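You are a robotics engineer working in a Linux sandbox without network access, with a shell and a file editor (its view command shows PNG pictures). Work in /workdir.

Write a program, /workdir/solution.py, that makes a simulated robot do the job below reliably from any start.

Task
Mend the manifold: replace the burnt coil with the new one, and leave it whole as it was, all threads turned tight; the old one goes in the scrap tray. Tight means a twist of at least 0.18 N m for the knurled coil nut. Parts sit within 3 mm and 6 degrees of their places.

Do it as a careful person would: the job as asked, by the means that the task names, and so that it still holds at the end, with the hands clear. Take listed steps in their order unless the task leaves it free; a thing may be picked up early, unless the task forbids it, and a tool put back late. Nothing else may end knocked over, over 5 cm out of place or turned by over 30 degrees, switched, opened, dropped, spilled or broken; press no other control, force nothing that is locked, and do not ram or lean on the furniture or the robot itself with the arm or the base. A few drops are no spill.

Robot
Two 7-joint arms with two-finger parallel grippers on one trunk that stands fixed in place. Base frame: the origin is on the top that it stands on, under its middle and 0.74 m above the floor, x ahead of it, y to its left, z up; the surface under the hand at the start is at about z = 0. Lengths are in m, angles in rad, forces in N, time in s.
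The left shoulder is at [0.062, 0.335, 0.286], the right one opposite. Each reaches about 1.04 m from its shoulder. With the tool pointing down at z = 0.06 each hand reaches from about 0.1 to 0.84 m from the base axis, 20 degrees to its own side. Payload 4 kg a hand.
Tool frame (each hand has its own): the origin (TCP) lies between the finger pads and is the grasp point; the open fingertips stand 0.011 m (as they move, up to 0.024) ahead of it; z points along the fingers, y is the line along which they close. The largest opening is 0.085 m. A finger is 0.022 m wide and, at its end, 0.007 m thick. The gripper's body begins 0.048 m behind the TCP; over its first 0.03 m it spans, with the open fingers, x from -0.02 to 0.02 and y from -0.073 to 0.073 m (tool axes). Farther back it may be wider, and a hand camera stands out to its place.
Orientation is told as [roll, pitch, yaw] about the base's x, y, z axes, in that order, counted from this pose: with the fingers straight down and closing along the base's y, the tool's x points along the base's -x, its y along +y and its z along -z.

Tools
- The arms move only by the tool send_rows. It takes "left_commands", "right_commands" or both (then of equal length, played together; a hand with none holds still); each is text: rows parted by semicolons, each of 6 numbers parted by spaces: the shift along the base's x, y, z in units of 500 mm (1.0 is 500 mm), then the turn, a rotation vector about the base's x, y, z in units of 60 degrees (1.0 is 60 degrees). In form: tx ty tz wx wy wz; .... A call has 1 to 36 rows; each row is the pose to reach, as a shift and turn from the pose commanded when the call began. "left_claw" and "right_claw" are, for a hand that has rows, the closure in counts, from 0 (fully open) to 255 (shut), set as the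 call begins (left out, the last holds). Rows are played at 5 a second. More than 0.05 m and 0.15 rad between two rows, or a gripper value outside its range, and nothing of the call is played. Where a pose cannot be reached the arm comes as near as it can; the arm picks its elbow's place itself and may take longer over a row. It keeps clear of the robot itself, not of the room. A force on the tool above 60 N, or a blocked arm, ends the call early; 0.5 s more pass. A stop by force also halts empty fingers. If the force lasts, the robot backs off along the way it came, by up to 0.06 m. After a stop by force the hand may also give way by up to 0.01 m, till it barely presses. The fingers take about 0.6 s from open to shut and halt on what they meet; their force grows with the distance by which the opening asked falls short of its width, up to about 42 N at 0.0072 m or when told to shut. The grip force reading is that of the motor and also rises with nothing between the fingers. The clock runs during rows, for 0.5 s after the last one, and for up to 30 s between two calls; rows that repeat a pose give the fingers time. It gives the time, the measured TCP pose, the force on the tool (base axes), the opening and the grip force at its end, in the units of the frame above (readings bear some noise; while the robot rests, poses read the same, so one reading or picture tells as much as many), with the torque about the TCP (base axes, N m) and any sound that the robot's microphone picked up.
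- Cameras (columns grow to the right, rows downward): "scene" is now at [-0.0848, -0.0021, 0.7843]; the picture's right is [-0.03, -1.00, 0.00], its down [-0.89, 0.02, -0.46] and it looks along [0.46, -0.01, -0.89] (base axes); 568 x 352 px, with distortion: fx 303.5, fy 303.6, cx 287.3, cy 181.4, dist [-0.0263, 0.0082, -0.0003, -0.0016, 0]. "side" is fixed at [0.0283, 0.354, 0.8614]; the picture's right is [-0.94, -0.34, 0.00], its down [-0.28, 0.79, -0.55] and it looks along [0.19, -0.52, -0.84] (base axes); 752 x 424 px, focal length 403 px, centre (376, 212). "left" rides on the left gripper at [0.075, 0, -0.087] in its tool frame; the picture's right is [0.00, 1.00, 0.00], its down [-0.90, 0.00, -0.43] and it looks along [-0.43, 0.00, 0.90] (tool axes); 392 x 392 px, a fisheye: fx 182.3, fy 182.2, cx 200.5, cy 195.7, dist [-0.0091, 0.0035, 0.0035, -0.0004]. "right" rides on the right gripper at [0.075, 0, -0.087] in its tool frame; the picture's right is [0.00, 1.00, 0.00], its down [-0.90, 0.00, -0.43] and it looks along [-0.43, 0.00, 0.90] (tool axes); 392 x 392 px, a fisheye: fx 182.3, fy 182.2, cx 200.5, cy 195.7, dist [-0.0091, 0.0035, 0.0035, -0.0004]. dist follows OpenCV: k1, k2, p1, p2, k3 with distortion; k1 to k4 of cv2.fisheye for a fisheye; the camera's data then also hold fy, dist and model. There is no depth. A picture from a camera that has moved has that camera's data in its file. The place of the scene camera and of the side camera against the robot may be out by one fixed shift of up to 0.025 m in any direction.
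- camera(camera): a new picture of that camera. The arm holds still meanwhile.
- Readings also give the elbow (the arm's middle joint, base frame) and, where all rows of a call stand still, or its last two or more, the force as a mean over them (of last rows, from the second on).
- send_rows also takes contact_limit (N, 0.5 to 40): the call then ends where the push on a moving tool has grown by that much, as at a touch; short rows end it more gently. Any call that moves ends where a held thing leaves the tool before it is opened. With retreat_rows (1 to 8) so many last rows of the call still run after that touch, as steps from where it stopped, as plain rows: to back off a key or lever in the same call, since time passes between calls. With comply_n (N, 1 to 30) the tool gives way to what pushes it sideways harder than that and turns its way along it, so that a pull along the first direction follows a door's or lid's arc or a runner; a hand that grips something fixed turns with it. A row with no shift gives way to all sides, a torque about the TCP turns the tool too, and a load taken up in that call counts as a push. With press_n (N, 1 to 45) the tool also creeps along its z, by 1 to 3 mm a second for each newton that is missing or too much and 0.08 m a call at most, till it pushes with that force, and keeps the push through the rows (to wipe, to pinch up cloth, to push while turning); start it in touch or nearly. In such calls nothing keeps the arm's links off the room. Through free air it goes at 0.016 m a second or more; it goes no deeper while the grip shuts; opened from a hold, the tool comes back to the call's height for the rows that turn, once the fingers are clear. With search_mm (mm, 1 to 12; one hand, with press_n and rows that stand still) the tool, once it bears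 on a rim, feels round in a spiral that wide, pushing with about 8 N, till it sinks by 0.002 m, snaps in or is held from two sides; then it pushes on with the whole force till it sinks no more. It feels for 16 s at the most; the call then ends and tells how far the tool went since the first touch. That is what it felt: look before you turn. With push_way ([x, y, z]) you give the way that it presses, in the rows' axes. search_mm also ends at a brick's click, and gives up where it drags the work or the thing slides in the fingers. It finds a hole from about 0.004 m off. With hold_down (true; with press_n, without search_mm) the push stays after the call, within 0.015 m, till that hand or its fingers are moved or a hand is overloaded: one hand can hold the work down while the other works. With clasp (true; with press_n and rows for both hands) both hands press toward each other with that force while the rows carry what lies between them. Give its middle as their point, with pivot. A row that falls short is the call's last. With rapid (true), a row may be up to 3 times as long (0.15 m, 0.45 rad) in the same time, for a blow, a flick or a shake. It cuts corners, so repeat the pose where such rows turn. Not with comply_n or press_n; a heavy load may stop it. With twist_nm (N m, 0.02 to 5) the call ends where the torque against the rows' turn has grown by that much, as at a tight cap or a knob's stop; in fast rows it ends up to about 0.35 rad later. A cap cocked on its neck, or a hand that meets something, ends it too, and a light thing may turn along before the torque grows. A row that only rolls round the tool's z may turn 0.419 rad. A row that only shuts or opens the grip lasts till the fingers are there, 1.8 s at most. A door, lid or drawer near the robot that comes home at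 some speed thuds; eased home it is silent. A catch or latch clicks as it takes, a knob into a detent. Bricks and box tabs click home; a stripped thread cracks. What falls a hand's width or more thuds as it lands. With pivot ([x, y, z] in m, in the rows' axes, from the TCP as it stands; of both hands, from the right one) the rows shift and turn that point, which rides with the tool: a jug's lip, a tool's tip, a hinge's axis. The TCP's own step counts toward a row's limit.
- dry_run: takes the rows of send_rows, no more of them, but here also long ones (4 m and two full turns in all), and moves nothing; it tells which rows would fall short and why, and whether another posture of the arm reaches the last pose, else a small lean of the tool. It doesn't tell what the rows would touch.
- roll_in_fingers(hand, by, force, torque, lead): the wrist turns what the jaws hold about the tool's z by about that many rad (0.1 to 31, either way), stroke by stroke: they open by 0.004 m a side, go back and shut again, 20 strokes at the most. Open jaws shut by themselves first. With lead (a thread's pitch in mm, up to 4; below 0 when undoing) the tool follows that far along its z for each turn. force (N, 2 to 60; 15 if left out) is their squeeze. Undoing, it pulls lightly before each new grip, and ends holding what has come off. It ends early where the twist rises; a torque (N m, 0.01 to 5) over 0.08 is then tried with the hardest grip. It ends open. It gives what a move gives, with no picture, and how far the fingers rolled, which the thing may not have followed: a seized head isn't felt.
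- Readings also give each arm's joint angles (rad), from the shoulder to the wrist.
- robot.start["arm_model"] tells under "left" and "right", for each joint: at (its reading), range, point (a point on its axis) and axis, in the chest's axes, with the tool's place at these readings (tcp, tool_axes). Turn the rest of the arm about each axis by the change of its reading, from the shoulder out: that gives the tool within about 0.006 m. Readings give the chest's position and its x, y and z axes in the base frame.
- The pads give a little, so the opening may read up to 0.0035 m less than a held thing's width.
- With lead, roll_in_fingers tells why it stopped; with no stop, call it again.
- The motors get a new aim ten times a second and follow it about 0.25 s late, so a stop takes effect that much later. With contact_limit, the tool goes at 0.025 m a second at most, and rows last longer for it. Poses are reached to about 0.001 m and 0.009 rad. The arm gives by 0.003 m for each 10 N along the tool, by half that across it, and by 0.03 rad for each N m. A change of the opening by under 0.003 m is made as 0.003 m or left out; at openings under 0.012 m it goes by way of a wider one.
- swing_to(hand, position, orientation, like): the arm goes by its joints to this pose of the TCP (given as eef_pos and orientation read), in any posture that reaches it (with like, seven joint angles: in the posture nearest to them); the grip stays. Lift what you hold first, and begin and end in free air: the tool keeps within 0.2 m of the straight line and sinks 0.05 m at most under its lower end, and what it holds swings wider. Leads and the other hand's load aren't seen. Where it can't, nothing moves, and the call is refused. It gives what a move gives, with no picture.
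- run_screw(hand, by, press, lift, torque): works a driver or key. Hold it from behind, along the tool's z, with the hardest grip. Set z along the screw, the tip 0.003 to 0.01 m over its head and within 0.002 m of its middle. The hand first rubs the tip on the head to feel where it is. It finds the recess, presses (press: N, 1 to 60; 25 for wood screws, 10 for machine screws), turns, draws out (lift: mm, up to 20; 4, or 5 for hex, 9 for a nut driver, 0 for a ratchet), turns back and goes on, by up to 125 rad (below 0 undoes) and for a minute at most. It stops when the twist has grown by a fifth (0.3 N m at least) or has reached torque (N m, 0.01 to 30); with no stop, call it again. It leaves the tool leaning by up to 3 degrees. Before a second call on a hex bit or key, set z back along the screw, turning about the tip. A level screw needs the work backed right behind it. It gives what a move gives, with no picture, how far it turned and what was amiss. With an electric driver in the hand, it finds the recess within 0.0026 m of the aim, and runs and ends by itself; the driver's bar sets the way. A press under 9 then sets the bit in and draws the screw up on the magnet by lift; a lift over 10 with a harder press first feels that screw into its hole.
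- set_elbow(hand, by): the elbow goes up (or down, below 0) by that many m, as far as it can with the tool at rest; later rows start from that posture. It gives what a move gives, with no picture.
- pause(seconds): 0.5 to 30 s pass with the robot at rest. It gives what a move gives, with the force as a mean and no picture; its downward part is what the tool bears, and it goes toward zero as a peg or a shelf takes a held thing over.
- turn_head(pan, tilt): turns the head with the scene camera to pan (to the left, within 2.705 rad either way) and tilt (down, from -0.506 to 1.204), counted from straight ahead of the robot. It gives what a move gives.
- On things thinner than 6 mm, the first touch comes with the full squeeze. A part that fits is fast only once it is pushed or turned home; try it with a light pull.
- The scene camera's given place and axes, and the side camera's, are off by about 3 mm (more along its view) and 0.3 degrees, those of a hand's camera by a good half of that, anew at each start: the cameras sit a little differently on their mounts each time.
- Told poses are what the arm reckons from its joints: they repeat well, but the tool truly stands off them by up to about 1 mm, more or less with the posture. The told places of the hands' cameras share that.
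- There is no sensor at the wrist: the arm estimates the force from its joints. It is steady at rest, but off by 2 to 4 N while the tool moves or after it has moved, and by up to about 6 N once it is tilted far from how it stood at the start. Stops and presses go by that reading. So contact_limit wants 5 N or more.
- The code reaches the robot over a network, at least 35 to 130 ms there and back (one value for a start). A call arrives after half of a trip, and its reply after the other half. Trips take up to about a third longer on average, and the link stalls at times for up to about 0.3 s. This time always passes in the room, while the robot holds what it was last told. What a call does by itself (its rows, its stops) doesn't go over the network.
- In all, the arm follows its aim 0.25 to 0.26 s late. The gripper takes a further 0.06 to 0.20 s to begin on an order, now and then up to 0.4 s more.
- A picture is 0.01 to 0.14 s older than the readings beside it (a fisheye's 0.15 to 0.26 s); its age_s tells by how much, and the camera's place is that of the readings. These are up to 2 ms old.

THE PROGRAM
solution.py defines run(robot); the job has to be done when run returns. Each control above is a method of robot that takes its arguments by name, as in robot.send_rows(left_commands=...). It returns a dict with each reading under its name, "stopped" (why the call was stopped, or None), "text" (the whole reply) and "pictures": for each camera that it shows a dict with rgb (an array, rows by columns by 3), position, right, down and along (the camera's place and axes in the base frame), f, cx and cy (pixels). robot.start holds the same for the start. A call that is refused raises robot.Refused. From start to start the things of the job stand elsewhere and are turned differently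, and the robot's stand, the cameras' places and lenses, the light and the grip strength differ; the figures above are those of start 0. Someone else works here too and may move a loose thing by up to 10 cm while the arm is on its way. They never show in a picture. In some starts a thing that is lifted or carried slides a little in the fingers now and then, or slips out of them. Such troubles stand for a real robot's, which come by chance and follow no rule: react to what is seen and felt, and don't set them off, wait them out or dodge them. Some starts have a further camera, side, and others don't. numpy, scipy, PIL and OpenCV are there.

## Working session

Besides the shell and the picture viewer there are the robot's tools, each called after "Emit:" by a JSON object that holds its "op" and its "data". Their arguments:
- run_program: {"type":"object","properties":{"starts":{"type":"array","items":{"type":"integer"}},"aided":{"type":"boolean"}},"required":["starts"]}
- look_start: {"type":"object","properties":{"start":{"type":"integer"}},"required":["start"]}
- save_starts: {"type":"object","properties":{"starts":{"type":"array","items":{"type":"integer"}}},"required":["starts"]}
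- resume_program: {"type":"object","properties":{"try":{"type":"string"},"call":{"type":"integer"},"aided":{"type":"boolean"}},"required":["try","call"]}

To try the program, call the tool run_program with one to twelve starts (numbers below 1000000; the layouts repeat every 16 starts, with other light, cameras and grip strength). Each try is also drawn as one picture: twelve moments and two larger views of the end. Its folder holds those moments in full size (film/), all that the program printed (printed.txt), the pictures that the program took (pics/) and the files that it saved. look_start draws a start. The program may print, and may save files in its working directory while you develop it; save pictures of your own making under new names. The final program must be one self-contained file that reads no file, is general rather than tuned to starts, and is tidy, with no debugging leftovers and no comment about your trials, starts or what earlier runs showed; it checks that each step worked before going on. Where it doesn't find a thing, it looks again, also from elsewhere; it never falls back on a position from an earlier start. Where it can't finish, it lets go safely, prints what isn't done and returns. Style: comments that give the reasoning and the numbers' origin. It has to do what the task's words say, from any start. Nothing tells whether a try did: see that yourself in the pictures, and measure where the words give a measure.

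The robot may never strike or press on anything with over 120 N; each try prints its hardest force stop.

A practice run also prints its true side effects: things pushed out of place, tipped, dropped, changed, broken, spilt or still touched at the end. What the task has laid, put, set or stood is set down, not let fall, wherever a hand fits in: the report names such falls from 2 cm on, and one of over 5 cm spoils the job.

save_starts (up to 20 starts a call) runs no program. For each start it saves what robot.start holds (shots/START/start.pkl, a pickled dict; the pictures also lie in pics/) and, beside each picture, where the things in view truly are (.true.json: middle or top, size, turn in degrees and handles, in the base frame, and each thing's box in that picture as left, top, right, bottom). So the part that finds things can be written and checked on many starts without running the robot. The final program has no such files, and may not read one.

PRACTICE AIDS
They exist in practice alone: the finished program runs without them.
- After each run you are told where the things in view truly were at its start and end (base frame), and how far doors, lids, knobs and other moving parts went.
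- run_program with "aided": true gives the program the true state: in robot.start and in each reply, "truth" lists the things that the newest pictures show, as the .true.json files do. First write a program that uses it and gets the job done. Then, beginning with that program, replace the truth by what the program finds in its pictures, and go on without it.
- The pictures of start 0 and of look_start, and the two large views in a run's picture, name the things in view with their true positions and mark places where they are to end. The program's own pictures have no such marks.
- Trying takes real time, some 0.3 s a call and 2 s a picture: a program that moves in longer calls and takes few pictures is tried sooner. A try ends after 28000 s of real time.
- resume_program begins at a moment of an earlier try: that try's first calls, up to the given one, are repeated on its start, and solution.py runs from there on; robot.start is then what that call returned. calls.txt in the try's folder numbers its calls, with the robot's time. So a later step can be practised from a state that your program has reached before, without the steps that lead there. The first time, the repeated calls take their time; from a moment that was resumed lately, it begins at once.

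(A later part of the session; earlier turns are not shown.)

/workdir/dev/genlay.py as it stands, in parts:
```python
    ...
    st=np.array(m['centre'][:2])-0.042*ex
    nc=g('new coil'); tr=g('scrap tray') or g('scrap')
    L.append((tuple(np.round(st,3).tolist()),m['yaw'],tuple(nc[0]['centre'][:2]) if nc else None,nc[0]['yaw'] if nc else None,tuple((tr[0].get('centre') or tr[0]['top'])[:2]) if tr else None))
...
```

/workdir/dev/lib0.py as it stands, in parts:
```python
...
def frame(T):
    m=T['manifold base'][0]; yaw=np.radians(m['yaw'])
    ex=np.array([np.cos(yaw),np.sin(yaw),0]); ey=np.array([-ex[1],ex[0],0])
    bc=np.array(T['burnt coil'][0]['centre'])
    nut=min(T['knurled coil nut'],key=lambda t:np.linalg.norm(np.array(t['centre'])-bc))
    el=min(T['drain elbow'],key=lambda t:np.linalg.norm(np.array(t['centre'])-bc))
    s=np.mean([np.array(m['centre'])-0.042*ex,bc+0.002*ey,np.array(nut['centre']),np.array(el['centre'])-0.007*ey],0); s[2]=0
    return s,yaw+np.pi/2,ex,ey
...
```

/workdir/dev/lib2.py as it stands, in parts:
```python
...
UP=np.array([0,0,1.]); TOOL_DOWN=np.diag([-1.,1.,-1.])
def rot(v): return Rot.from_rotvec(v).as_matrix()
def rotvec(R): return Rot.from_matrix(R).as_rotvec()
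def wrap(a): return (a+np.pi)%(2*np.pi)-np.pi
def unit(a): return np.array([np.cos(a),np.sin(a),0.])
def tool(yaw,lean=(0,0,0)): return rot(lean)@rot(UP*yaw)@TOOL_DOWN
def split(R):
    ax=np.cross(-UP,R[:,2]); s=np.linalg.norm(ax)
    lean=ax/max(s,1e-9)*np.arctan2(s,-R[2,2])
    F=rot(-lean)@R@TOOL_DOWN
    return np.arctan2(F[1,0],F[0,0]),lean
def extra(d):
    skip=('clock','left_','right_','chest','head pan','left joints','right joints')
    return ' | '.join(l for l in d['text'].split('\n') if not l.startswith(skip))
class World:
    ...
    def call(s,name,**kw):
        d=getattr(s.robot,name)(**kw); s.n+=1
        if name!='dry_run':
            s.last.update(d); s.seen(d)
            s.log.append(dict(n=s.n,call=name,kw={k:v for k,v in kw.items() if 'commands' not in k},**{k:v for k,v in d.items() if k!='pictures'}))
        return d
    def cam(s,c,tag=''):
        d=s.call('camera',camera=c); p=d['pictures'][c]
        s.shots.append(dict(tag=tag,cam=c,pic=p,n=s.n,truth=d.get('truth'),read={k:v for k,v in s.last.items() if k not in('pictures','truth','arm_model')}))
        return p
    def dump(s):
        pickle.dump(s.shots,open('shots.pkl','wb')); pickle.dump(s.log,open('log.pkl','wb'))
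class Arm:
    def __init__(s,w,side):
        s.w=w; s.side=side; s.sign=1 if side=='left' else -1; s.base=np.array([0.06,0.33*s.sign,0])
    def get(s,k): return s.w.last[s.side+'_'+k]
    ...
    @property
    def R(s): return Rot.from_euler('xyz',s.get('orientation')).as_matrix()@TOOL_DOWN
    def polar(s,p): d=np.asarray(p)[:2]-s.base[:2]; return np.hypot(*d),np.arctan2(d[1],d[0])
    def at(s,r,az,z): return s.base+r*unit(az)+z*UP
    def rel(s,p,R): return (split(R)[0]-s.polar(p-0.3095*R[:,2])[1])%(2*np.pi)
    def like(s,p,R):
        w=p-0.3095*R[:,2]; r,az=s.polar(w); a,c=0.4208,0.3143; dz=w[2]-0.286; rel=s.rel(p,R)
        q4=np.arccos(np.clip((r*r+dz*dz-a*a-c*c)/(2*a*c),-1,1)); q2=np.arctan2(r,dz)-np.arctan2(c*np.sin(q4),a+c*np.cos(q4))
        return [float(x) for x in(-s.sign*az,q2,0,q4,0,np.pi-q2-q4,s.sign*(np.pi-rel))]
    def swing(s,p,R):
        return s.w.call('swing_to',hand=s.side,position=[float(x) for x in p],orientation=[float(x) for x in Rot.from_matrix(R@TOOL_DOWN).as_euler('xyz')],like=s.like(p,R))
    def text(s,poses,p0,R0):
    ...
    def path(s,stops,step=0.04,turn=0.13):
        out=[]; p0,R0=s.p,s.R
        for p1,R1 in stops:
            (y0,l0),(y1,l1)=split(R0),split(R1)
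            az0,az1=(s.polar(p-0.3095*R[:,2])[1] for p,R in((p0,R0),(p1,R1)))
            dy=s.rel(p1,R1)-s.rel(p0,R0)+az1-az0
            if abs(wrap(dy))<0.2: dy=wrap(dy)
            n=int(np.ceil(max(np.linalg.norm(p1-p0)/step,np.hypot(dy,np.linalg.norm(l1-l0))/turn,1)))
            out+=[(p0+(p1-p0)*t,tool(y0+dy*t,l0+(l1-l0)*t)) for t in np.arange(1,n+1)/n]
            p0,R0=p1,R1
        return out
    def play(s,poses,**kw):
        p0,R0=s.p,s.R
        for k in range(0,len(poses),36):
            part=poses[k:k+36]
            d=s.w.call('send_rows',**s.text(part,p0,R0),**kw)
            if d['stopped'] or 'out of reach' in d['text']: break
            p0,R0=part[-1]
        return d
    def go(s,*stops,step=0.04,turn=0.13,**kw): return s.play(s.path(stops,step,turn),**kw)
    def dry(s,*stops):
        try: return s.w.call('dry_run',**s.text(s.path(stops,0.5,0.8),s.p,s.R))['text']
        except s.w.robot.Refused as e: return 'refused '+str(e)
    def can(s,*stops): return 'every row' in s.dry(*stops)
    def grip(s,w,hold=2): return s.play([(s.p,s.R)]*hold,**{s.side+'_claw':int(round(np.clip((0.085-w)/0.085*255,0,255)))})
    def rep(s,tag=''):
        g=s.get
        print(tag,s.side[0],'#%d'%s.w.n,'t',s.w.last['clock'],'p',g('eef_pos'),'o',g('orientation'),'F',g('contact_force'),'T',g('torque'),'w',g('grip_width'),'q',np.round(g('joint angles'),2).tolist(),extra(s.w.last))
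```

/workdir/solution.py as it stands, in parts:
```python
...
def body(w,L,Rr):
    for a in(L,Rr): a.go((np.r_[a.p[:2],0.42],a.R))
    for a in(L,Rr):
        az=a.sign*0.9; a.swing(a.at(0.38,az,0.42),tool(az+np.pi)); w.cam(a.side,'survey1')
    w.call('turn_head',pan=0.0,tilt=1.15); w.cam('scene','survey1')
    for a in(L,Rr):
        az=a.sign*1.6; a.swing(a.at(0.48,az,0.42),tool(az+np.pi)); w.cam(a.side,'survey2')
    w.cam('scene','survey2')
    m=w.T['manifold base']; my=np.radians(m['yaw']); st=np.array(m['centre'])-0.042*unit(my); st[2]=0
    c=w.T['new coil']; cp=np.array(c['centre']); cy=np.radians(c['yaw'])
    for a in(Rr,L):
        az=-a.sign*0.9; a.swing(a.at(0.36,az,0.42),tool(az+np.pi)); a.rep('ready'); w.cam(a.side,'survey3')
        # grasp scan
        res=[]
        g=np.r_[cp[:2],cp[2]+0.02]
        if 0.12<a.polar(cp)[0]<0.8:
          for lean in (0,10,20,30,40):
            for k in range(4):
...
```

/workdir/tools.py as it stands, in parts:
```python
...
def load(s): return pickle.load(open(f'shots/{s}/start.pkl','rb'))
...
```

View /workdir/v/a.png

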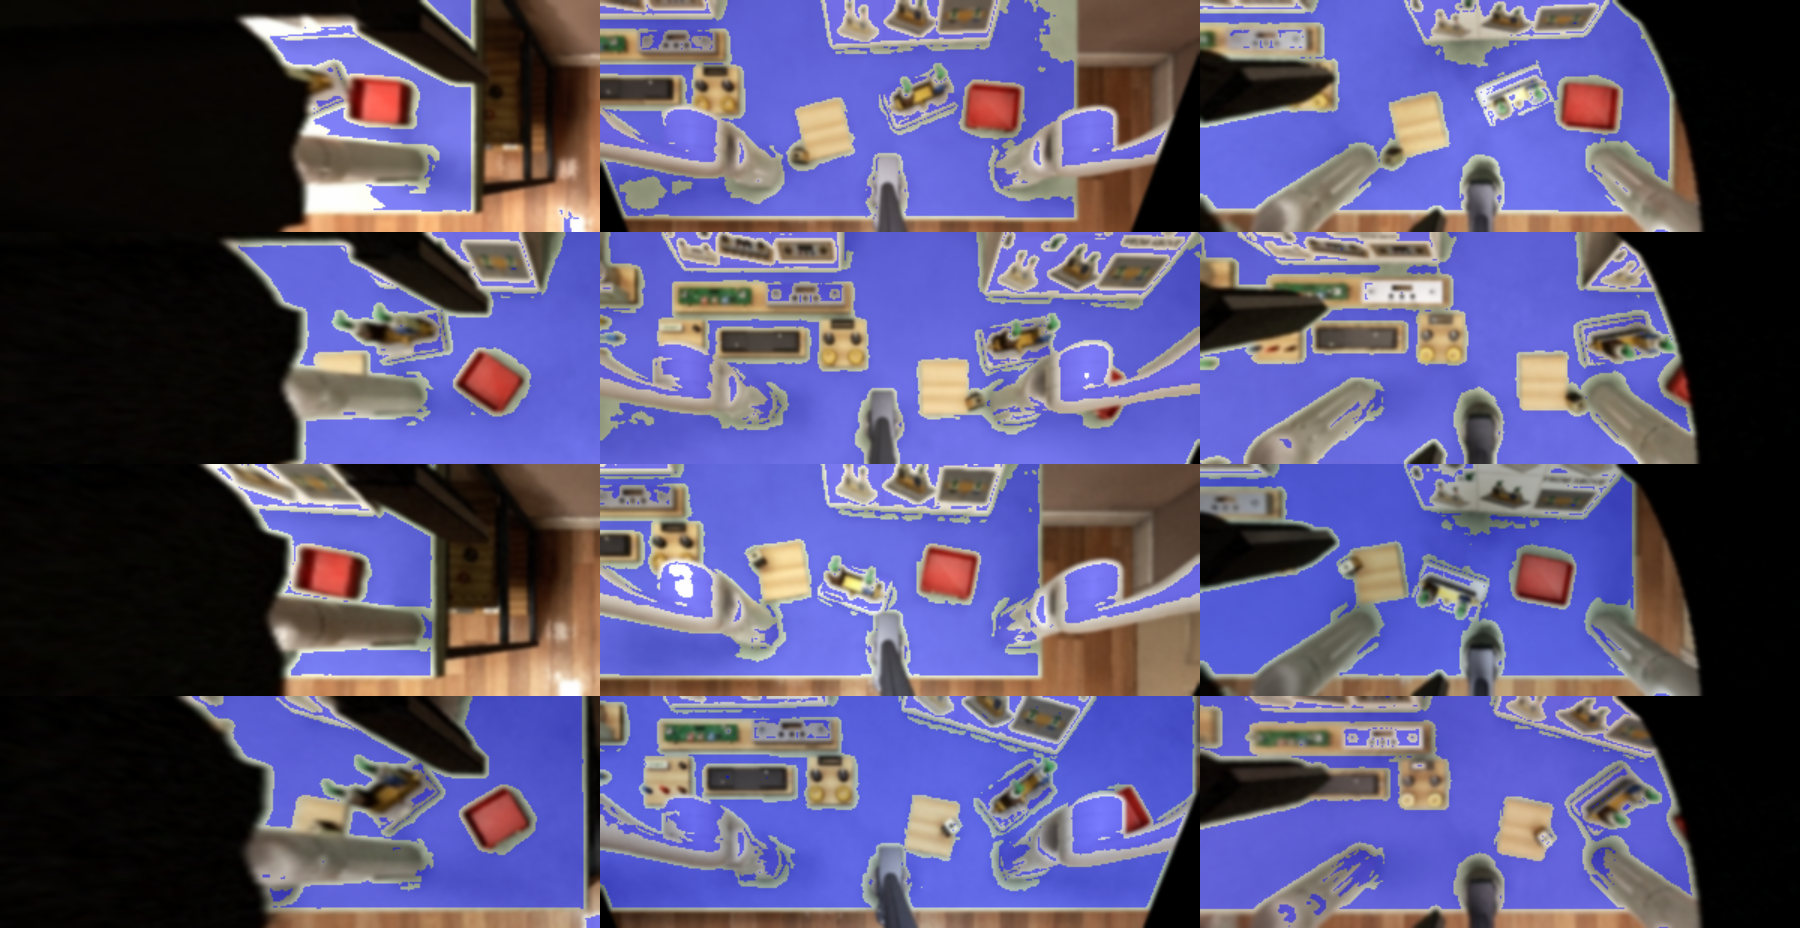

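```bash
cd /workdir; cat > dev/p14.py <<'E'
def project(pic,P):
    P=np.asarray(P,float); sh=P.shape[:-1]
    q=(P.reshape(-1,3)-np.asarray(pic['position']))@np.array([pic['right'],pic['down'],pic['along']]).T
    x,y,z=q.T; fy=pic.get('fy',pic['f']); d=pic.get('dist')
    if pic.get('model')=='fisheye':
        r=np.hypot(x,y)+1e-12; th=np.arctan2(r,z); t2=th*th
        s=th*(1+t2*(d[0]+t2*(d[1]+t2*(d[2]+t2*d[3]))))/r
        u,v=x*s,y*s
    else:
        z=np.maximum(z,1e-6); u,v=x/z,y/z
        if d is not None:
            r2=u*u+v*v; k=1+r2*(d[0]+r2*(d[1]+r2*d[4]))
            u,v=u*k+2*d[2]*u*v+d[3]*(r2+2*u*u), v*k+d[2]*(r2+2*v*v)+2*d[3]*u*v
    return np.stack([pic['cx']+pic['f']*u,pic['cy']+fy*v],-1).reshape(*sh,2)
CELL=0.004
G=np.stack(np.meshgrid(np.arange(0.5,-0.12,-CELL),np.arange(0.75,-0.85,-CELL),[0.],indexing='ij'),-1)[:,:,0]
def bare(pic):
    uv=project(pic,G).astype(np.float32)
    im=cv2.GaussianBlur(cv2.remap(pic['rgb'],uv[...,0],uv[...,1],cv2.INTER_LINEAR).astype(np.float32),(0,0),1.0)
    L=np.log(im+8); lum=L.mean(-1); ch=L-lum[...,None]
    core=(G[...,0]>0)&(G[...,0]<0.35)&(np.abs(G[...,1])<0.4)&(lum>np.log(60))
    g=np.hypot(cv2.Sobel(lum,-1,1,0),cv2.Sobel(lum,-1,0,1))/8
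    ref=np.median(ch[core&(g<0.01)],0)
    m=(np.linalg.norm(ch-ref,axis=-1)<0.07)&(g<0.03)&(lum>np.log(50))
    return cv2.morphologyEx(m.astype(np.uint8),cv2.MORPH_OPEN,cv2.getStructuringElement(cv2.MORPH_ELLIPSE,(15,15)))
class Fail(Exception): pass
OUT=[]
def say(*a): OUT.append(' '.join(str(x) for x in a))
def rep(a,tag):
    g=a.get
    say(tag,a.side[0],'#%d'%a.w.n,'t',a.w.last['clock'],'p',g('eef_pos'),'o',g('orientation'),'F',g('contact_force'),'T',g('torque'),'w',g('grip_width'),extra(a.w.last))
class Job:
    def __init__(s,robot):
        s.w=World(robot); s.L,s.R=s.w.arm['left'],s.w.arm['right']; s.used=[]
    def tr(s,name,near=None):
        c=[t for t in s.w.last.get('truth') or [] if t['name']==name]
        if near is not None: c=sorted(c,key=lambda t:np.linalg.norm(np.array(t['centre'])[:2]-near[:2]))[:1]; c=[t for t in c if np.linalg.norm(np.array(t['centre'])[:2]-near[:2])<0.12]
        if not c and near is None: c=[s.w.T[name]]
        if not c: raise Fail('no '+name)
        return np.array(c[0]['centre']),np.radians(c[0]['yaw']),c[0]['tilt']
    def stem(s):
        c,y,_=s.tr('manifold base'); p=c-0.0418*unit(y); p[2]=0; return p,y+np.pi/2
    def park(s,a):
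        if abs(a.polar(a.p)[1]-a.sign*1.6)<0.1: return
        a.go((np.r_[a.p[:2],max(a.p[2],0.3)],a.R)); s.ready(a)
        az=a.sign*1.6; a.swing(a.at(0.48,az,0.42),tool(az+np.pi))
    def ready(s,a):
        az=-a.sign*0.9; a.swing(a.at(0.38,az,0.42),tool(az+np.pi))
    def use(s,a):
        o=s.L if a is s.R else s.R
        s.park(o)
        if abs(a.polar(a.p)[1]-a.sign*1.6)<0.1: s.ready(a)
    def chk(s,d,tag):
        if d['stopped'] or 'out of reach' in d['text']: say('!!',tag,extra(d)); raise Fail(tag+' '+extra(d))
    def travel(s,a,p,R):
        H=0.19; st=[]
        if a.p[2]<H-0.02: z=a.R[:,2]; st.append((a.p+z*(H-a.p[2])/z[2],a.R))
        if p[2]<H: z=R[:,2]; st.append((p+z*(H-p[2])/z[2],R))
        return st+[(p,R)]
    def goto(s,a,p,R): s.chk(a.go(*s.travel(a,p,R)),'goto')
    def fine(s,a,p,R):
        for k in range(3):
            if np.linalg.norm(a.p-p)<0.0004 and np.linalg.norm(rotvec(a.R@R.T))<0.005: break
            s.chk(a.go((p,R)),'fine')
    def spot(s,arms,near,yaws):
        ok=s.room>0.045
        for a in arms: r=np.linalg.norm(G-a.base,axis=-1); ok&=(r>0.28)&(r<0.66)
        for a in (s.L,s.R): ok&=np.linalg.norm(G-a.base,axis=-1)>0.17
        ok&=(np.linalg.norm(G,axis=-1)>0.17)&(G[...,0]<0.30)&(G[...,0]>0.06)
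        c,y,_=s.tr('manifold base'); c[2]=0
        ok&=np.hypot(np.maximum(np.abs((G-c)@unit(y))-0.055,0),(G-c)@unit(y+np.pi/2))>0.11
        for u in s.used: ok&=np.linalg.norm(G-u,axis=-1)>0.08
        P=G[ok]; 
        if not len(P): raise Fail('no spot')
        p=P[np.argmin(np.linalg.norm(P-near,axis=1))]; s.used.append(p); say('spot',p.round(3),len(P)); return p
    def pick(s,a,p,R,pre,width,tag,lift=0.04):
        a.grip(pre,1)
        s.goto(a,p-0.045*R[:,2],R); s.w.cam(a.side,tag+' before')
        s.chk(a.go((p-0.015*R[:,2],R),step=0.02),tag); s.fine(a,p-0.015*R[:,2],R)
        s.chk(a.go((p,R),contact_limit=10),tag+' down'); s.fine(a,p,R)
        s.w.cam(a.side,tag+' open')
        a.grip(0,3); rep(a,tag+' gripped'); s.w.cam(a.side,tag+' gripped')
        if abs(a.get('grip_width')-width)>0.003: raise Fail(tag+' width')
        g=(a.p,a.R)
        s.chk(a.go((a.p+UP*lift,a.R),step=0.008),tag+' lift'); rep(a,tag+' lifted'); s.w.cam(a.side,tag+' lifted')
        return g
    def put(s,a,p,R,opening,tag):
        s.goto(a,p+UP*0.035,R); s.w.cam(a.side,tag+' carried')
        s.chk(a.go((p+UP*0.008,R),step=0.02),tag)
        d=a.go((p-UP*0.01,R),step=0.002,contact_limit=6); rep(a,tag+' touch')
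        g=(a.p,a.R)
        a.grip(opening,3); a.go((a.p-0.045*a.R[:,2],a.R),step=0.02); s.w.cam(a.side,tag+' put')
        return g
    def yaw_at(s,a,p,yaws):
        for y in yaws:
            if 0.35<a.rel(p,tool(y))<5.9 and a.can(*s.travel(a,p,tool(y))): return y
        raise Fail('no yaw')
    def sweep(s,a,p):
        y0=split(a.R)[0]; r0=a.rel(a.p,a.R); out=[]
        for sg,lim in((-1,r0-0.45),(1,5.85-r0)):
            ys=y0+sg*np.arange(0.2,lim,0.2)
            if not len(ys): out.append(y0); continue
            t=s.w.call('dry_run',**a.text([(p,tool(y)) for y in ys],a.p,a.R))['text']
            n=len(ys)
            if 'every' not in t:
                import re; n=int(re.search(r'row (\d+)',t).group(1))-3
            out.append(ys[n-1] if n>0 else y0)
        say('sweep',np.round(out,2)); return out
    def turn(s,a,p0,y0,p1,y1,rate=0.28,**kw):
        n=max(1,int(np.ceil(abs(y1-y0)/rate)))
        return a.play([(p0+(p1-p0)*t,tool(y0+(y1-y0)*t)) for t in np.arange(1,n+1)/n],**kw)
    def run(s):
        w=s.w; L,Rr=s.L,s.R
        for a in(L,Rr): a.go((np.r_[a.p[:2],0.42],a.R))
        for a in(L,Rr): az=a.sign*1.6; a.swing(a.at(0.48,az,0.42),tool(az+np.pi))
        w.call('turn_head',pan=0.0,tilt=1.15); pics=[w.cam('scene','survey'),w.cam('right','survey')]
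        L.grip(0,1); L.swing(np.array([0.28,0,0.42]),tool(np.pi)); pics.append(w.cam('left','survey'))
        s.room=cv2.distanceTransform(bare(pics[0])|bare(pics[2]),cv2.DIST_L2,5)*CELL
        a=L; st,psi=s.stem(); tray=np.array(w.T['scrap tray']['centre']) if 'scrap tray' in w.T else None
        yw=s.yaw_at(a,st+UP*0.083,[psi,psi+np.pi]); Rw=tool(yw); say('yaw',yw-psi)
        a.grip(0.04,1)
        for dy in (np.pi/2,np.pi,0) if yw==psi else (-np.pi/2,np.pi/4,0):
            if a.can(*s.travel(a,st+UP*0.17,tool(yw+dy))): s.goto(a,st+UP*0.17,tool(yw+dy)); w.cam('left','calib')
        # elbow
        st,psi=s.stem()
        s.pick(a,st+UP*0.118,Rw,0.04,0.0158,'elbow',0.025)
        pe=s.spot([a],st,0); ye=s.yaw_at(a,pe+UP*0.025,[yw,yw+np.pi/2,yw-np.pi/2,yw+np.pi])
        ge=s.put(a,pe+UP*0.0246,tool(ye),0.04,'elbow')
        # nut
        st,psi=s.stem(); p=st+UP*0.1025
        s.goto(a,p+UP*0.045,Rw); w.cam('left','nut before'); s.chk(a.go((p,Rw),contact_limit=10),'nut down'); s.fine(a,p,Rw)
        lo,hi=s.sweep(a,p); y=split(a.R)[0]; tot=0
        while True:
            s.chk(s.turn(a,p,y,p,lo),'back'); s.fine(a,p,tool(lo)); a.grip(0,2); rep(a,'nut grip')
            p1=p+UP*(hi-lo)/2/np.pi*0.00125
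            s.chk(s.turn(a,p,lo,p1,hi),'undo'); tot+=hi-lo; p=p1; y=hi; rep(a,'undone %.2f'%(tot/2/np.pi))
            if tot>6.6*2*np.pi: break
            a.grip(0.036,2)
        s.chk(s.turn(a,p,hi,p,yw if lo<=yw<=hi else yw-2*np.pi if lo<=yw-2*np.pi<=hi else (lo+hi)/2),'x')
        w.cam('left','nut gripped')
        s.chk(a.go((a.p+UP*0.035,a.R),step=0.004,contact_limit=15),'nut lift'); rep(a,'nut lifted'); w.cam('left','nut lifted')
        pn=s.spot([a],st,0); yn=s.yaw_at(a,pn+UP*0.025,[yw,yw+np.pi/2,yw-np.pi/2,yw+np.pi])
        gn=s.put(a,pn+UP*0.0247,tool(yn),0.045,'nut')
        # burnt coil
        st,psi=s.stem()
        s.pick(a,st+UP*0.083,Rw,0.05,0.0333,'burnt',0.075)
        tray=s.tr('scrap tray')[0]; tray[2]=0
        if a.polar(tray)[0]<0.7:
            yt=s.yaw_at(a,tray+UP*0.045,[yw,yw+np.pi/2,yw-np.pi/2,yw+np.pi]); s.put(a,tray+UP*0.045,tool(yt),0.045,'burnt')
        else:
            pr=s.spot([L,Rr],st,0); yt=s.yaw_at(a,pr+UP*0.041,[yw,yw+np.pi/2,yw-np.pi/2,yw+np.pi]); s.put(a,pr+UP*0.041,tool(yt),0.05,'burnt relay')
            s.use(Rr); Rr.grip(0.05,1); s.goto(Rr,pr+UP*0.2,tool(Rr.polar(pr)[1]+np.pi)); w.cam('right','burnt look'); c,cy,_=s.tr('burnt coil',pr); c=c+0.002*unit(cy+np.pi/2); c[2]=0.041
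            yr=s.yaw_at(Rr,c,[cy+np.pi/2,cy-np.pi/2]); s.pick(Rr,c,tool(yr),0.05,0.0333,'burnt2')
            tray=s.tr('scrap tray')[0]; tray[2]=0; r,az=Rr.polar(tray); t=Rr.at(max(r,0.255),az,0.045)
            Rr.go((Rr.p+UP*0.15,Rr.R)); Rr.swing(Rr.at(0.3,0.5,0.35),tool(0.5+np.pi)); Rr.swing(Rr.at(0.27,az,0.3),tool(az+np.pi)); w.cam('right','tray look')
            s.put(Rr,t,tool(az+np.pi),0.045,'burnt2'); Rr.go((Rr.p+UP*0.25,Rr.R)); Rr.swing(Rr.at(0.48,-1.6,0.42),tool(-1.6+np.pi)); s.used.pop()
        # new coil
        c,cy,tilt=s.tr('new coil')
        if tilt>3 or not 0.25<a.polar(c)[0]<0.7:
            b=Rr if L.polar(c)[0]<0.25 else L
            s.use(b); b.grip(0.07,1)
            def plan():
                for lean in (0,10,20,30):
                    for k in (1,3):
                        for j in ((0,4,2,6,1,3,5,7) if lean else [0]):
                            R=tool(cy+k*np.pi/2,unit(cy+k*np.pi/2+j*np.pi/4)*np.radians(lean)); g=c-0.0235*R[:,2]
                            if 0.3<b.rel(g,R)<6 and b.can(*s.travel(b,g,R)): return g,R
                raise Fail('no grasp')
            g,R=plan(); s.goto(b,g-0.1*R[:,2],R); w.cam(b.side,'coil look'); c2,cy,tilt=s.tr('new coil')
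            if np.linalg.norm(c2-c)>0.002: say('MOVED coil',c,c2); c=c2; g,R=plan()
            s.pick(b,g,R,0.065,0.0333,'fetch')
            pr=s.spot([L,b],st,0); lean=split(R)[1]; y0=split(R)[0]
            dy=wrap(psi-np.pi/2-cy); best=None
            for dd in (dy,dy+np.pi,dy+np.pi/2,dy-np.pi/2):
                R2=rot(UP*dd)@R
                if 0.3<b.rel(pr,R2)<6 and b.can(*s.travel(b,pr+UP*0.0175-0.0235*R2[:,2],R2)): break
            s.put(b,pr+UP*0.0175-0.0235*R2[:,2],R2,0.06,'fetch')
            b.go((b.p+UP*0.1,b.R)); s.use(a); s.goto(a,pr+UP*0.2,Rw); w.cam('left','coil look2')
            c,cy,tilt=s.tr('new coil')
        else:
            s.goto(a,np.r_[c[:2],0.2],Rw); w.cam('left','coil look2'); c2,cy,tilt=s.tr('new coil')
            if np.linalg.norm(c2-c)>0.002: say('MOVED coil',c,c2); c=c2
        g=c+0.002*unit(cy+np.pi/2)+UP*0.0235; yc=cy+np.pi/2+(yw-psi if abs(wrap(yw-psi))>1 else 0)
        s.pick(a,g,tool(yc),0.055,0.0333,'coil')
        st,psi=s.stem(); s.insert(a,st+UP*0.083,Rw,0.044,'coil',8); a.grip(0.05,3); a.go((a.p+UP*0.07,a.R),step=0.02); w.cam('left','coil on')
        # nut on
        s.goto(a,gn[0]+UP*0.1,gn[1]); w.cam('left','nut look'); c,_,tilt=s.tr('knurled coil nut',gn[0])
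        if np.linalg.norm((c-gn[0])[:2])>0.002: say('MOVED nut',gn[0],c,tilt); gn=(np.r_[c[:2],0.0247],gn[1])
        s.pick(a,gn[0]+UP*0.0005,gn[1],0.045,0.0256,'nut2')
        st,psi=s.stem(); p=st+UP*0.111
        s.insert(a,p,Rw,0.012,'nut',5); p=np.r_[a.p[:2],a.p[2]]
        lo,hi=s.sweep(a,p); y=split(a.R)[0]; tot=0
        for k in range(20):
            d=s.turn(a,p,y,p,lo,rate=0.14,press_n=4,twist_nm=0.3) if k==0 else s.turn(a,p,y,p-UP*(y-lo)/2/np.pi*0.00125,lo,rate=0.2,twist_nm=0.3)
            ye_=y-(y-split(a.R)[0]+0.1)%(2*np.pi)+0.1; tot+=y-ye_; rep(a,'done up %.2f'%(tot/2/np.pi)); p=np.r_[p[:2],max(a.p[2],0.1025)]
            if d['stopped']: break
            a.grip(0.036,2); s.chk(s.turn(a,p,lo,p,hi),'back'); s.fine(a,p,tool(hi)); a.grip(0,2); y=hi
        a.grip(0.04,3); a.go((a.p+UP*0.05,a.R),step=0.02); w.cam('left','nut on')
        # elbow on
        s.goto(a,ge[0]+UP*0.1,ge[1]); w.cam('left','elbow look'); c,ey,tilt=s.tr('drain elbow',ge[0]); c=c-0.007*unit(ey+np.pi/2)
        if np.linalg.norm((c-ge[0])[:2])>0.002: say('MOVED elbow',ge[0],c,tilt); ge=(np.r_[c[:2],0.0246],tool(ey+np.pi/2+yw-psi))
        s.pick(a,ge[0]+UP*0.0005,ge[1],0.04,0.0158,'elbow2')
        st,psi=s.stem(); s.insert(a,st+UP*0.118,Rw,0.0115,'elbow',18); a.grip(0.04,3); a.go((a.p+UP*0.05,a.R),step=0.02); w.cam('left','end')
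        a.go((a.p+UP*0.12,a.R))
    def insert(s,a,p,R,depth,tag,force):
        s.goto(a,p+UP*(depth+0.015),R); s.w.cam(a.side,tag+' over')
        s.chk(a.go((p+UP*(depth+0.004),R)),tag); s.fine(a,p+UP*(depth+0.004),R); s.w.cam(a.side,tag+' close')
        d=a.go((p-UP*0.006,R),step=0.002,contact_limit=max(force,6)); rep(a,tag+' in, left %.4f'%(a.p[2]-p[2]))
        for k in range(3):
            if a.p[2]-p[2]<0.003: break
            d=a.play([(a.p,a.R)]*3,press_n=max(force,8),search_mm=3); rep(a,tag+' search, left %.4f'%(a.p[2]-p[2]))
        s.w.cam(a.side,tag+' seated')
        if a.p[2]-p[2]>0.003: raise Fail(tag+' not in')
def run(robot):
    j=Job(robot)
    try: j.run()
    except Fail as e:
        print('FAIL',e)
        for c in('left','right','scene'): j.w.cam(c,'fail')
    finally:
        j.w.dump(); open('out.txt','w').write('\n'.join(OUT)); print('\n'.join(l[:150] for l in OUT if 'MOVED' in l))
E
cat dev/lib2.py dev/p14.py > solution.py
```

```text
(no output)
```

Emit:
{"op": "run_program", "data": {"starts": [6], "aided": true}}

```text
start 6: the program ran to its end; ended at 182 s after 110 calls; force stops 0; side effects: vb nut1 is still touched; picture: runs/017_start6/film.png
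truly, at the start (base frame, m): manifold base middle [0.265, -0.027, 0.052], turned -84.0 degrees; new coil middle [0.238, 0.147, 0.018], turned -97.0 degrees; blue coil middle [0.267, -0.069, 0.06], turned -84.0 degrees; knurled coil nut middle [0.26, 0.015, 0.084], turned -84.0 degrees; drain elbow middle [0.267, 0.016, 0.103], turned -84.0 degrees; knurled coil nut middle [0.269, -0.069, 0.084], turned -84.0 degrees; drain elbow middle [0.276, -0.068, 0.103], turned -84.0 degrees; burnt coil middle [0.258, 0.015, 0.06], turned -84.0 degrees; scrap top [0.209, -0.249, 0.004], turned -93.0 degrees; manifold leaflet middle [0.493, -0.006, 0.133], turned -94.0 degrees; scrap tray middle [0.209, -0.249, 0.015], turned -93.0 degrees; panel dial middle [0.279, 0.42, 0.017], turned -90.0 degrees; spare coil board middle [0.096, 0.169, 0.004], turned -61.0 degrees
truly, at the end (base frame, m): manifold base middle [0.262, -0.025, 0.052], turned -83.0 degrees; new coil middle [0.238, 0.147, 0.018], turned -97.0 degrees; blue coil middle [0.265, -0.067, 0.06], turned -83.0 degrees; knurled coil nut middle [0.257, 0.017, 0.09], turned -127.0 degrees; drain elbow middle [0.162, -0.069, 0.01], turned -84.0 degrees; knurled coil nut middle [0.267, -0.066, 0.084], turned -83.0 degrees; drain elbow middle [0.274, -0.065, 0.103], turned -83.0 degrees; burnt coil middle [0.255, 0.017, 0.06], turned -83.0 degrees; scrap top [0.209, -0.249, 0.004], turned -93.0 degrees; manifold leaflet middle [0.493, -0.006, 0.133], turned -94.0 degrees; spare coil board middle [0.096, 0.169, 0.004], turned -61.0 degrees; scrap tray middle [0.209, -0.249, 0.015], turned -93.0 degrees; trim ring middle [0.231, 0.42, 0.018], turned -90.0 degrees; panel dial middle [0.279, 0.42, 0.017], turned -90.0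 degrees
FAIL nut lift stopped in row 3 (left hand): the force on the tool changed by as much as was asked; the commanded pose now lies on the row's line, as far along as the tool got
```

```bash
cd /workdir; cut -c1-330 $(ls -d runs/* | tail -1)/out.txt
```

```text
yaw 0.0
elbow gripped l #34 t 52.5 p [0.261, 0.0144, 0.1183] o [0.0, -0.005, 0.105] F [0.4, -0.8, -0.3] T [0.17, -0.13, 0.03] w 0.0159 
elbow lifted l #36 t 53.8 p [0.2607, 0.0143, 0.1432] o [-0.002, -0.005, 0.106] F [-0.6, -1.1, 0.2] T [0.05, -0.35, -0.08] w 0.0159 heard: pop
spot [ 0.156 -0.07   0.   ] 1481
elbow touch l #42 t 59.5 p [0.1557, -0.0706, 0.0252] o [0.0, -0.005, 0.106] F [0.7, -0.3, 0.6] T [0.01, 0.07, 0.11] w 0.0159 stopped in row 7 (left hand): the force on the tool changed by as much as was asked; the commanded pose now lies on the row's line, as far along as the tool got
sweep [-0.5  4.7]
nut grip l #55 t 71.5 p [0.2599, 0.0146, 0.1026] o [0.0, 0.002, -0.496] F [0.4, -0.4, 0.8] T [0.22, -0.23, -0.19] w 0.0261 
undone 0.83 l #56 t 76.2 p [0.2602, 0.0146, 0.1036] o [0.002, -0.004, -1.571] F [3.8, -0.1, 0.4] T [0.12, 0.03, 0.01] w 0.0261 
nut grip l #62 t 85.8 p [0.2603, 0.0143, 0.1031] o [0.002, 0.003, -0.487] F [1.8, 2.2, 0.1] T [-0.03, -0.05, 0.03] w 0.0261 
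undone 1.66 l #63 t 90.5 p [0.2604, 0.0143, 0.1041] o [-0.005, -0.002, -1.58] F [3.9, 0.1, -1.7] T [0.06, 0.09, -0.07] w 0.0261 
nut grip l #68 t 99.7 p [0.2598, 0.0149, 0.105] o [-0.002, -0.002, -0.491] F [-0.4, 0.9, 0.8] T [0.12, -0.29, 0.06] w 0.0261 
undone 2.48 l #69 t 104.4 p [0.2603, 0.0144, 0.1059] o [-0.003, 0.0, -1.574] F [1.7, 2.8, 2.3] T [0.0, 0.07, -0.09] w 0.0261 
nut grip l #75 t 114.3 p [0.2589, 0.0151, 0.1056] o [-0.005, -0.003, -0.501] F [0.0, -0.2, 0.0] T [0.19, -0.26, -0.05] w 0.0261 
undone 3.31 l #76 t 119.0 p [0.2603, 0.0154, 0.1066] o [0.002, 0.0, -1.569] F [1.9, 2.7, 0.4] T [0.05, 0.09, 0.04] w 0.0261 
nut grip l #82 t 128.4 p [0.2593, 0.0149, 0.1068] o [0.002, -0.004, -0.501] F [-0.1, 0.6, 0.2] T [-0.02, 0.02, -0.17] w 0.0261 
undone 4.14 l #83 t 133.2 p [0.2602, 0.0149, 0.1077] o [-0.002, 0.003, -1.568] F [2.6, -1.8, -0.6] T [0.16, 0.09, -0.1] w 0.0261 
nut grip l #89 t 142.6 p [0.2596, 0.0148, 0.1069] o [-0.002, -0.003, -0.494] F [-0.1, 0.7, -0.4] T [-0.08, -0.08, 0.03] w 0.0261 
undone 4.97 l #90 t 147.4 p [0.2602, 0.0147, 0.1083] o [0.004, -0.002, -1.573] F [4.1, -0.2, 0.0] T [0.08, 0.21, -0.01] w 0.0255 
nut grip l #96 t 156.7 p [0.2595, 0.0144, 0.1091] o [0.009, 0.003, -0.492] F [-0.6, 1.2, 1.2] T [0.03, 0.04, -0.02] w 0.0255 
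undone 5.79 l #97 t 161.4 p [0.2604, 0.0147, 0.1098] o [-0.002, -0.004, -1.572] F [2.9, -0.2, 0.0] T [-0.04, -0.25, 0.11] w 0.0255 
nut grip l #103 t 171.0 p [0.2601, 0.0143, 0.1101] o [0.005, 0.003, -0.492] F [1.1, 1.6, 1.2] T [0.23, -0.11, 0.08] w 0.0255 
undone 6.62 l #104 t 175.9 p [0.2598, 0.0141, 0.1106] o [0.002, 0.0, -1.569] F [2.4, 1.5, -0.9] T [-0.2, -0.12, 0.07] w 0.0252 
!! nut lift stopped in row 3 (left hand): the force on the tool changed by as much as was asked; the commanded pose now lies on the row's line, as far along as the tool got
```

```bash
cd /workdir; for d in runs/016_start*; do stat -c '%y %n' $d/pics/$(ls $d/pics | head -1) $d/shots.pkl | cut -c12-19,36-; done; ls runs/017_start6; python3 - <<'E'
import pickle,numpy as np
L=pickle.load(open('runs/017_start6/log.pkl','rb'))
for d in L:
    if 44<=d['n']<=84 and 'left_eef_pos' in d:
        T=d['truth']; m=[t for t in T if t['name']=='burnt coil']; n=[t for t in T if 'nut' in t['name']]
        print(d['n'],d['clock'],d['left_eef_pos'],d['left_orientation'],d['left_contact_force'],d['left_grip_width'],n[0]['centre'],n[0]['yaw'],np.round(d['left_joint angles'],1)[[0,2,4,6]])
E
```

```text
00:00:00 runs/016_start0/pics/000_left.json
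04:17:33 runs/016_start0/shots.pkl
00:00:00 runs/016_start1/pics/000_left.json
04:17:48 runs/016_start1/shots.pkl
00:00:00 runs/016_start7/pics/000_left.json
04:17:41 runs/016_start7/shots.pkl
00:00:00 runs/016_start9/pics/000_left.json
04:17:50 runs/016_start9/shots.pkl
calls.txt
film
film.png
log.pkl
out.txt
pics
printed.txt
shots.pkl
solution.py
44 62.2 [0.1558, -0.0697, 0.0704] [0.0, -0.005, 0.106] [0.9, 0.5, -0.1] 0.04 [0.26, 0.015, 0.084] -84.0 [ 1.  -0.5  0.5  1.2]
46 64.5 [0.2594, 0.0146, 0.1465] [0.0, 0.007, 0.105] [-0.5, 0.6, -0.9] 0.04 [0.26, 0.015, 0.084] -84.0 [ 0.5 -0.6  0.3  1.7]
48 66.9 [0.2594, 0.014, 0.1029] [0.0, -0.002, 0.105] [-0.6, -0.9, 0.9] 0.04 [0.26, 0.015, 0.084] -84.0 [ 0.6 -0.5  0.4  1.6]
49 67.6 [0.2607, 0.0153, 0.1029] [-0.002, -0.002, 0.105] [-0.5, -0.8, 0.6] 0.04 [0.26, 0.015, 0.084] -84.0 [ 0.6 -0.5  0.4  1.6]
50 68.4 [0.2593, 0.0138, 0.102] [0.0, -0.002, 0.105] [-0.2, -0.1, 0.5] 0.04 [0.26, 0.015, 0.084] -84.0 [ 0.6 -0.5  0.4  1.6]
51 69.1 [0.2591, 0.015, 0.103] [-0.002, -0.002, 0.105] [-0.5, -0.3, 0.7] 0.04 [0.26, 0.015, 0.084] -84.0 [ 0.6 -0.5  0.4  1.6]
54 70.3 [0.2599, 0.0144, 0.1027] [0.0, 0.002, -0.496] [0.3, -0.6, 0.6] 0.04 [0.26, 0.015, 0.084] -84.0 [ 0.5 -0.7  0.6  2.1]
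55 71.5 [0.2599, 0.0146, 0.1026] [0.0, 0.002, -0.496] [0.4, -0.4, 0.8] 0.0261 [0.26, 0.015, 0.084] -84.0 [ 0.5 -0.7  0.6  2.1]
56 76.2 [0.2602, 0.0146, 0.1036] [0.002, -0.004, -1.571] [3.8, -0.1, 0.4] 0.0261 [0.26, 0.015, 0.085] -145.0 [ 1.7  1.  -0.7 -1.8]
57 77.3 [0.2592, 0.0144, 0.1037] [0.001, -0.004, -1.578] [0.7, -0.6, 0.3] 0.0357 [0.26, 0.015, 0.085] -145.0 [ 1.7  1.  -0.7 -1.8]
58 82.2 [0.2601, 0.0149, 0.1031] [0.002, 0.005, -0.496] [-0.7, -0.1, 0.3] 0.0357 [0.26, 0.015, 0.085] -145.0 [ 0.4 -0.8  0.6  2. ]
59 82.9 [0.2593, 0.0146, 0.1031] [0.002, 0.005, -0.496] [-0.2, 0.0, 0.1] 0.0357 [0.26, 0.015, 0.085] -145.0 [ 0.4 -0.8  0.6  2. ]
60 83.7 [0.2598, 0.0151, 0.1041] [-0.002, -0.007, -0.496] [0.3, 0.1, -0.4] 0.0357 [0.26, 0.015, 0.085] -145.0 [ 0.4 -0.8  0.6  2. ]
61 84.4 [0.2602, 0.0134, 0.1034] [0.002, 0.003, -0.495] [0.5, 0.3, -0.3] 0.0357 [0.26, 0.015, 0.085] -145.0 [ 0.4 -0.8  0.6  2. ]
62 85.8 [0.2603, 0.0143, 0.1031] [0.002, 0.003, -0.487] [1.8, 2.2, 0.1] 0.0261 [0.26, 0.015, 0.085] -145.0 [ 0.4 -0.8  0.6  2. ]
63 90.5 [0.2604, 0.0143, 0.1041] [-0.005, -0.002, -1.58] [3.9, 0.1, -1.7] 0.0261 [0.26, 0.015, 0.086] 152.0 [ 1.6  0.8 -0.6 -2. ]
64 92.2 [0.2604, 0.0143, 0.1041] [-0.005, -0.002, -1.576] [0.5, -0.3, -0.8] 0.0357 [0.26, 0.015, 0.086] 153.0 [ 1.6  0.8 -0.6 -2. ]
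65 96.9 [0.2579, 0.0146, 0.1049] [0.003, 0.0, -0.508] [-1.9, 0.1, 0.0] 0.0357 [0.26, 0.015, 0.086] 153.0 [ 0.4 -0.8  0.6  2. ]
66 97.7 [0.2599, 0.0149, 0.1052] [0.003, 0.001, -0.491] [-1.6, 0.3, 0.2] 0.0357 [0.26, 0.015, 0.086] 153.0 [ 0.4 -0.8  0.6  2. ]
67 98.5 [0.2597, 0.0148, 0.1047] [-0.002, -0.002, -0.491] [-1.0, -0.4, 0.8] 0.0357 [0.26, 0.015, 0.086] 153.0 [ 0.4 -0.8  0.6  2. ]
68 99.7 [0.2598, 0.0149, 0.105] [-0.002, -0.002, -0.491] [-0.4, 0.9, 0.8] 0.0261 [0.26, 0.015, 0.086] 153.0 [ 0.4 -0.8  0.6  2. ]
69 104.4 [0.2603, 0.0144, 0.1059] [-0.003, 0.0, -1.574] [1.7, 2.8, 2.3] 0.0261 [0.26, 0.015, 0.087] 91.0 [ 1.6  0.8 -0.6 -2. ]
70 105.9 [0.2603, 0.0144, 0.1058] [-0.004, 0.0, -1.571] [0.3, -0.7, -0.7] 0.0357 [0.26, 0.015, 0.087] 91.0 [ 1.6  0.8 -0.6 -2. ]
71 110.7 [0.2587, 0.0143, 0.1044] [0.001, 0.002, -0.505] [0.2, 0.2, 0.3] 0.0357 [0.26, 0.015, 0.087] 91.0 [ 0.4 -0.8  0.7  2. ]
72 111.4 [0.2599, 0.0141, 0.1054] [0.002, 0.002, -0.492] [0.0, -0.4, -0.2] 0.0357 [0.26, 0.015, 0.087] 91.0 [ 0.4 -0.8  0.6  2. ]
73 112.2 [0.2597, 0.015, 0.1066] [0.002, 0.002, -0.492] [-0.6, -0.1, -0.5] 0.0357 [0.26, 0.015, 0.087] 91.0 [ 0.4 -0.8  0.6  2. ]
74 112.9 [0.2587, 0.015, 0.1055] [-0.007, -0.002, -0.501] [-0.8, -0.7, -0.6] 0.0357 [0.26, 0.015, 0.087] 91.0 [ 0.4 -0.9  0.7  2. ]
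75 114.3 [0.2589, 0.0151, 0.1056] [-0.005, -0.003, -0.501] [0.0, -0.2, 0.0] 0.0261 [0.26, 0.015, 0.087] 91.0 [ 0.4 -0.9  0.7  2. ]
76 119.0 [0.2603, 0.0154, 0.1066] [0.002, 0.0, -1.569] [1.9, 2.7, 0.4] 0.0261 [0.26, 0.015, 0.088] 29.0 [ 1.6  0.9 -0.6 -2. ]
77 120.2 [0.2598, 0.0138, 0.1062] [0.004, 0.0, -1.578] [1.4, 0.3, -0.2] 0.0357 [0.26, 0.015, 0.088] 29.0 [ 1.6  0.9 -0.6 -1.9]
78 124.9 [0.2598, 0.0154, 0.1072] [0.002, -0.003, -0.495] [-0.2, 0.0, -0.4] 0.0357 [0.26, 0.015, 0.088] 29.0 [ 0.4 -0.8  0.6  2. ]
79 125.6 [0.2598, 0.0141, 0.1059] [-0.003, 0.005, -0.492] [-0.1, -0.4, -0.8] 0.0357 [0.26, 0.015, 0.088] 29.0 [ 0.4 -0.8  0.6  2. ]
80 126.3 [0.2597, 0.0142, 0.1068] [0.002, -0.003, -0.494] [-0.7, 0.0, -0.7] 0.0357 [0.26, 0.015, 0.088] 29.0 [ 0.4 -0.8  0.6  2. ]
81 127.1 [0.2593, 0.0148, 0.1068] [0.002, -0.004, -0.492] [-0.2, 0.3, 0.0] 0.0357 [0.26, 0.015, 0.088] 29.0 [ 0.4 -0.8  0.6  2. ]
82 128.4 [0.2593, 0.0149, 0.1068] [0.002, -0.004, -0.501] [-0.1, 0.6, 0.2] 0.0261 [0.26, 0.015, 0.088] 29.0 [ 0.4 -0.8  0.6  2. ]
83 133.2 [0.2602, 0.0149, 0.1077] [-0.002, 0.003, -1.568] [2.6, -1.8, -0.6] 0.0261 [0.26, 0.015, 0.089] -33.0 [ 1.6  0.8 -0.6 -2. ]
84 134.4 [0.2592, 0.0153, 0.1069] [-0.004, 0.004, -1.576] [-1.1, -1.5, -0.1] 0.0357 [0.26, 0.015, 0.089] -33.0 [ 1.6  0.8 -0.6 -2. ]
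```

```bash
cd /workdir; python3 - <<'E'
import pickle,numpy as np
L=pickle.load(open('runs/017_start6/log.pkl','rb'))
for d in L:
    if 96<=d['n'] and 'left_eef_pos' in d:
        T=d['truth']; m=[t for t in T if t['name']=='manifold base']; n=[t for t in T if 'nut' in t['name']]
        print(d['n'],d['clock'],d['left_eef_pos'],d['left_orientation'],d['left_contact_force'],d['left_grip_width'],n[0]['centre'],n[0]['yaw'],m[0]['centre'],m[0]['tilt'])
E
```

```text
96 156.7 [0.2595, 0.0144, 0.1091] [0.009, 0.003, -0.492] [-0.6, 1.2, 1.2] 0.0255 [0.26, 0.015, 0.09] -95.0 [0.264, -0.027, 0.052] 0
97 161.4 [0.2604, 0.0147, 0.1098] [-0.002, -0.004, -1.572] [2.9, -0.2, 0.0] 0.0255 [0.26, 0.015, 0.091] -159.0 [0.264, -0.027, 0.052] 0
98 162.8 [0.2593, 0.0147, 0.1099] [0.0, 0.005, -1.583] [-0.4, 0.0, 0.1] 0.0365 [0.26, 0.015, 0.091] -159.0 [0.264, -0.027, 0.052] 0
99 167.4 [0.2607, 0.0143, 0.1095] [-0.002, -0.005, -0.498] [0.2, -0.8, 0.5] 0.0365 [0.26, 0.015, 0.091] -159.0 [0.264, -0.027, 0.052] 0
100 168.2 [0.259, 0.0151, 0.1092] [-0.005, 0.003, -0.494] [-0.1, -1.0, 0.7] 0.0365 [0.26, 0.015, 0.091] -159.0 [0.264, -0.027, 0.052] 0
101 168.9 [0.2596, 0.0149, 0.1101] [0.0, -0.005, -0.494] [-0.2, -1.1, 0.0] 0.0365 [0.26, 0.015, 0.091] -159.0 [0.264, -0.027, 0.052] 0
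102 169.7 [0.2597, 0.0145, 0.1089] [0.003, 0.005, -0.492] [-0.5, -0.2, -0.4] 0.0365 [0.26, 0.015, 0.091] -159.0 [0.264, -0.027, 0.052] 0
103 171.0 [0.2601, 0.0143, 0.1101] [0.005, 0.003, -0.492] [1.1, 1.6, 1.2] 0.0255 [0.26, 0.015, 0.091] -159.0 [0.264, -0.027, 0.052] 0
104 175.9 [0.2598, 0.0141, 0.1106] [0.002, 0.0, -1.569] [2.4, 1.5, -0.9] 0.0252 [0.26, 0.015, 0.091] 138.0 [0.264, -0.027, 0.052] 0
105 180.1 [0.26, 0.0147, 0.1094] [-0.009, -0.003, 0.101] [4.7, -1.4, 0.3] 0.0252 [0.26, 0.015, 0.09] -127.0 [0.264, -0.027, 0.052] 0
107 181.4 [0.2566, 0.0166, 0.1095] [0.0, 0.003, 0.105] [-2.3, 1.7, 1.1] 0.0252 [0.257, 0.017, 0.09] -127.0 [0.262, -0.025, 0.052] 0
```

```bash
cd /workdir; python3 - <<'E'
s=open('dev/lib2.py').read()
s=s.replace("s.base=np.array([0.06,0.33*s.sign,0])","s.base=np.array([0.06,0.33*s.sign,0]); s.aim=(s.p,s.R)")
s=s.replace("        return s.w.call('swing_to',hand=s.side,position=[float(x) for x in p],orientation=[float(x) for x in Rot.from_matrix(R@TOOL_DOWN).as_euler('xyz')],like=s.like(p,R))",
"        d=s.w.call('swing_to',hand=s.side,position=[float(x) for x in p],orientation=[float(x) for x in Rot.from_matrix(R@TOOL_DOWN).as_euler('xyz')],like=s.like(p,R))\n        s.aim=(p,R); return d")
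s=s.replace("out=[]; p0,R0=s.p,s.R","out=[]; p0,R0=s.aim")
s=s.replace("""        p0,R0=s.p,s.R
        for k in range(0,len(poses),36):
            part=poses[k:k+36]
            d=s.w.call('send_rows',**s.text(part,p0,R0),**kw)
            if d['stopped'] or 'out of reach' in d['text']: break
            p0,R0=part[-1]
        return d""","""        for k in range(0,len(poses),36):
            part=poses[k:k+36]
            d=s.w.call('send_rows',**s.text(part,*s.aim),**kw)
            if d['stopped'] or 'out of reach' in d['text']:
                v=part[-1][0]-s.aim[0]
                if 'lies on the row' in d['text'] and np.linalg.norm(rotvec(part[-1][1]@s.aim[1].T))<1e-3: s.aim=(s.aim[0]+v*((s.p-s.aim[0])@v)/(v@v),s.aim[1])
                else: s.aim=(s.p,s.R)
                break
            s.aim=(s.p,s.R) if 'press_n' in kw or 'comply_n' in kw else part[-1]
        return d""")
s=s.replace("s.text(s.path(stops,0.5,0.8),s.p,s.R)","s.text(s.path(stops,0.5,0.8),*s.aim)")
s=s.replace("s.play([(s.p,s.R)]*hold","s.play([s.aim]*hold")
open('dev/lib2.py','w').write(s)
s=open('dev/p14.py').read()
s=s.replace("""        for k in range(3):
            if np.linalg.norm(a.p-p)<0.0004 and np.linalg.norm(rotvec(a.R@R.T))<0.005: break
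            s.chk(a.go((p,R)),'fine')""","""        if np.linalg.norm(a.p-p)>0.0012 or np.linalg.norm(rotvec(a.R@R.T))>0.012:
            say('rebase',(a.p-p).round(4)); a.aim=(a.p,a.R); s.chk(a.go((p,R)),'fine')""")
s=s.replace("""        s.chk(s.turn(a,p,hi,p,yw if lo<=yw<=hi else yw-2*np.pi if lo<=yw-2*np.pi<=hi else (lo+hi)/2),'x')\n""","")
s=s.replace("step=0.004,contact_limit=15","step=0.004,contact_limit=8")
s=s.replace("a.play([(a.p,a.R)]*3,press_n","a.play([a.aim]*3,press_n").replace("a.text([(p,tool(y)) for y in ys],a.p,a.R)","a.text([(p,tool(y)) for y in ys],*a.aim)")
s=s.replace("a.go((a.p+UP*lift,a.R),step=0.008)","a.go((p+UP*lift,R),step=0.008)").replace("a.go((a.p+UP*0.035,a.R),step=0.004","a.go((a.aim[0]+UP*0.035,a.aim[1]),step=0.004")
s=s.replace("if tot>6.6*2*np.pi","if tot>6.7*2*np.pi")
s=s.replace("p=np.r_[a.p[:2],a.p[2]]","p=a.aim[0]")
open('dev/p14.py','w').write(s)
E
cat dev/lib2.py dev/p14.py > solution.py
```

```text
(no output)
```

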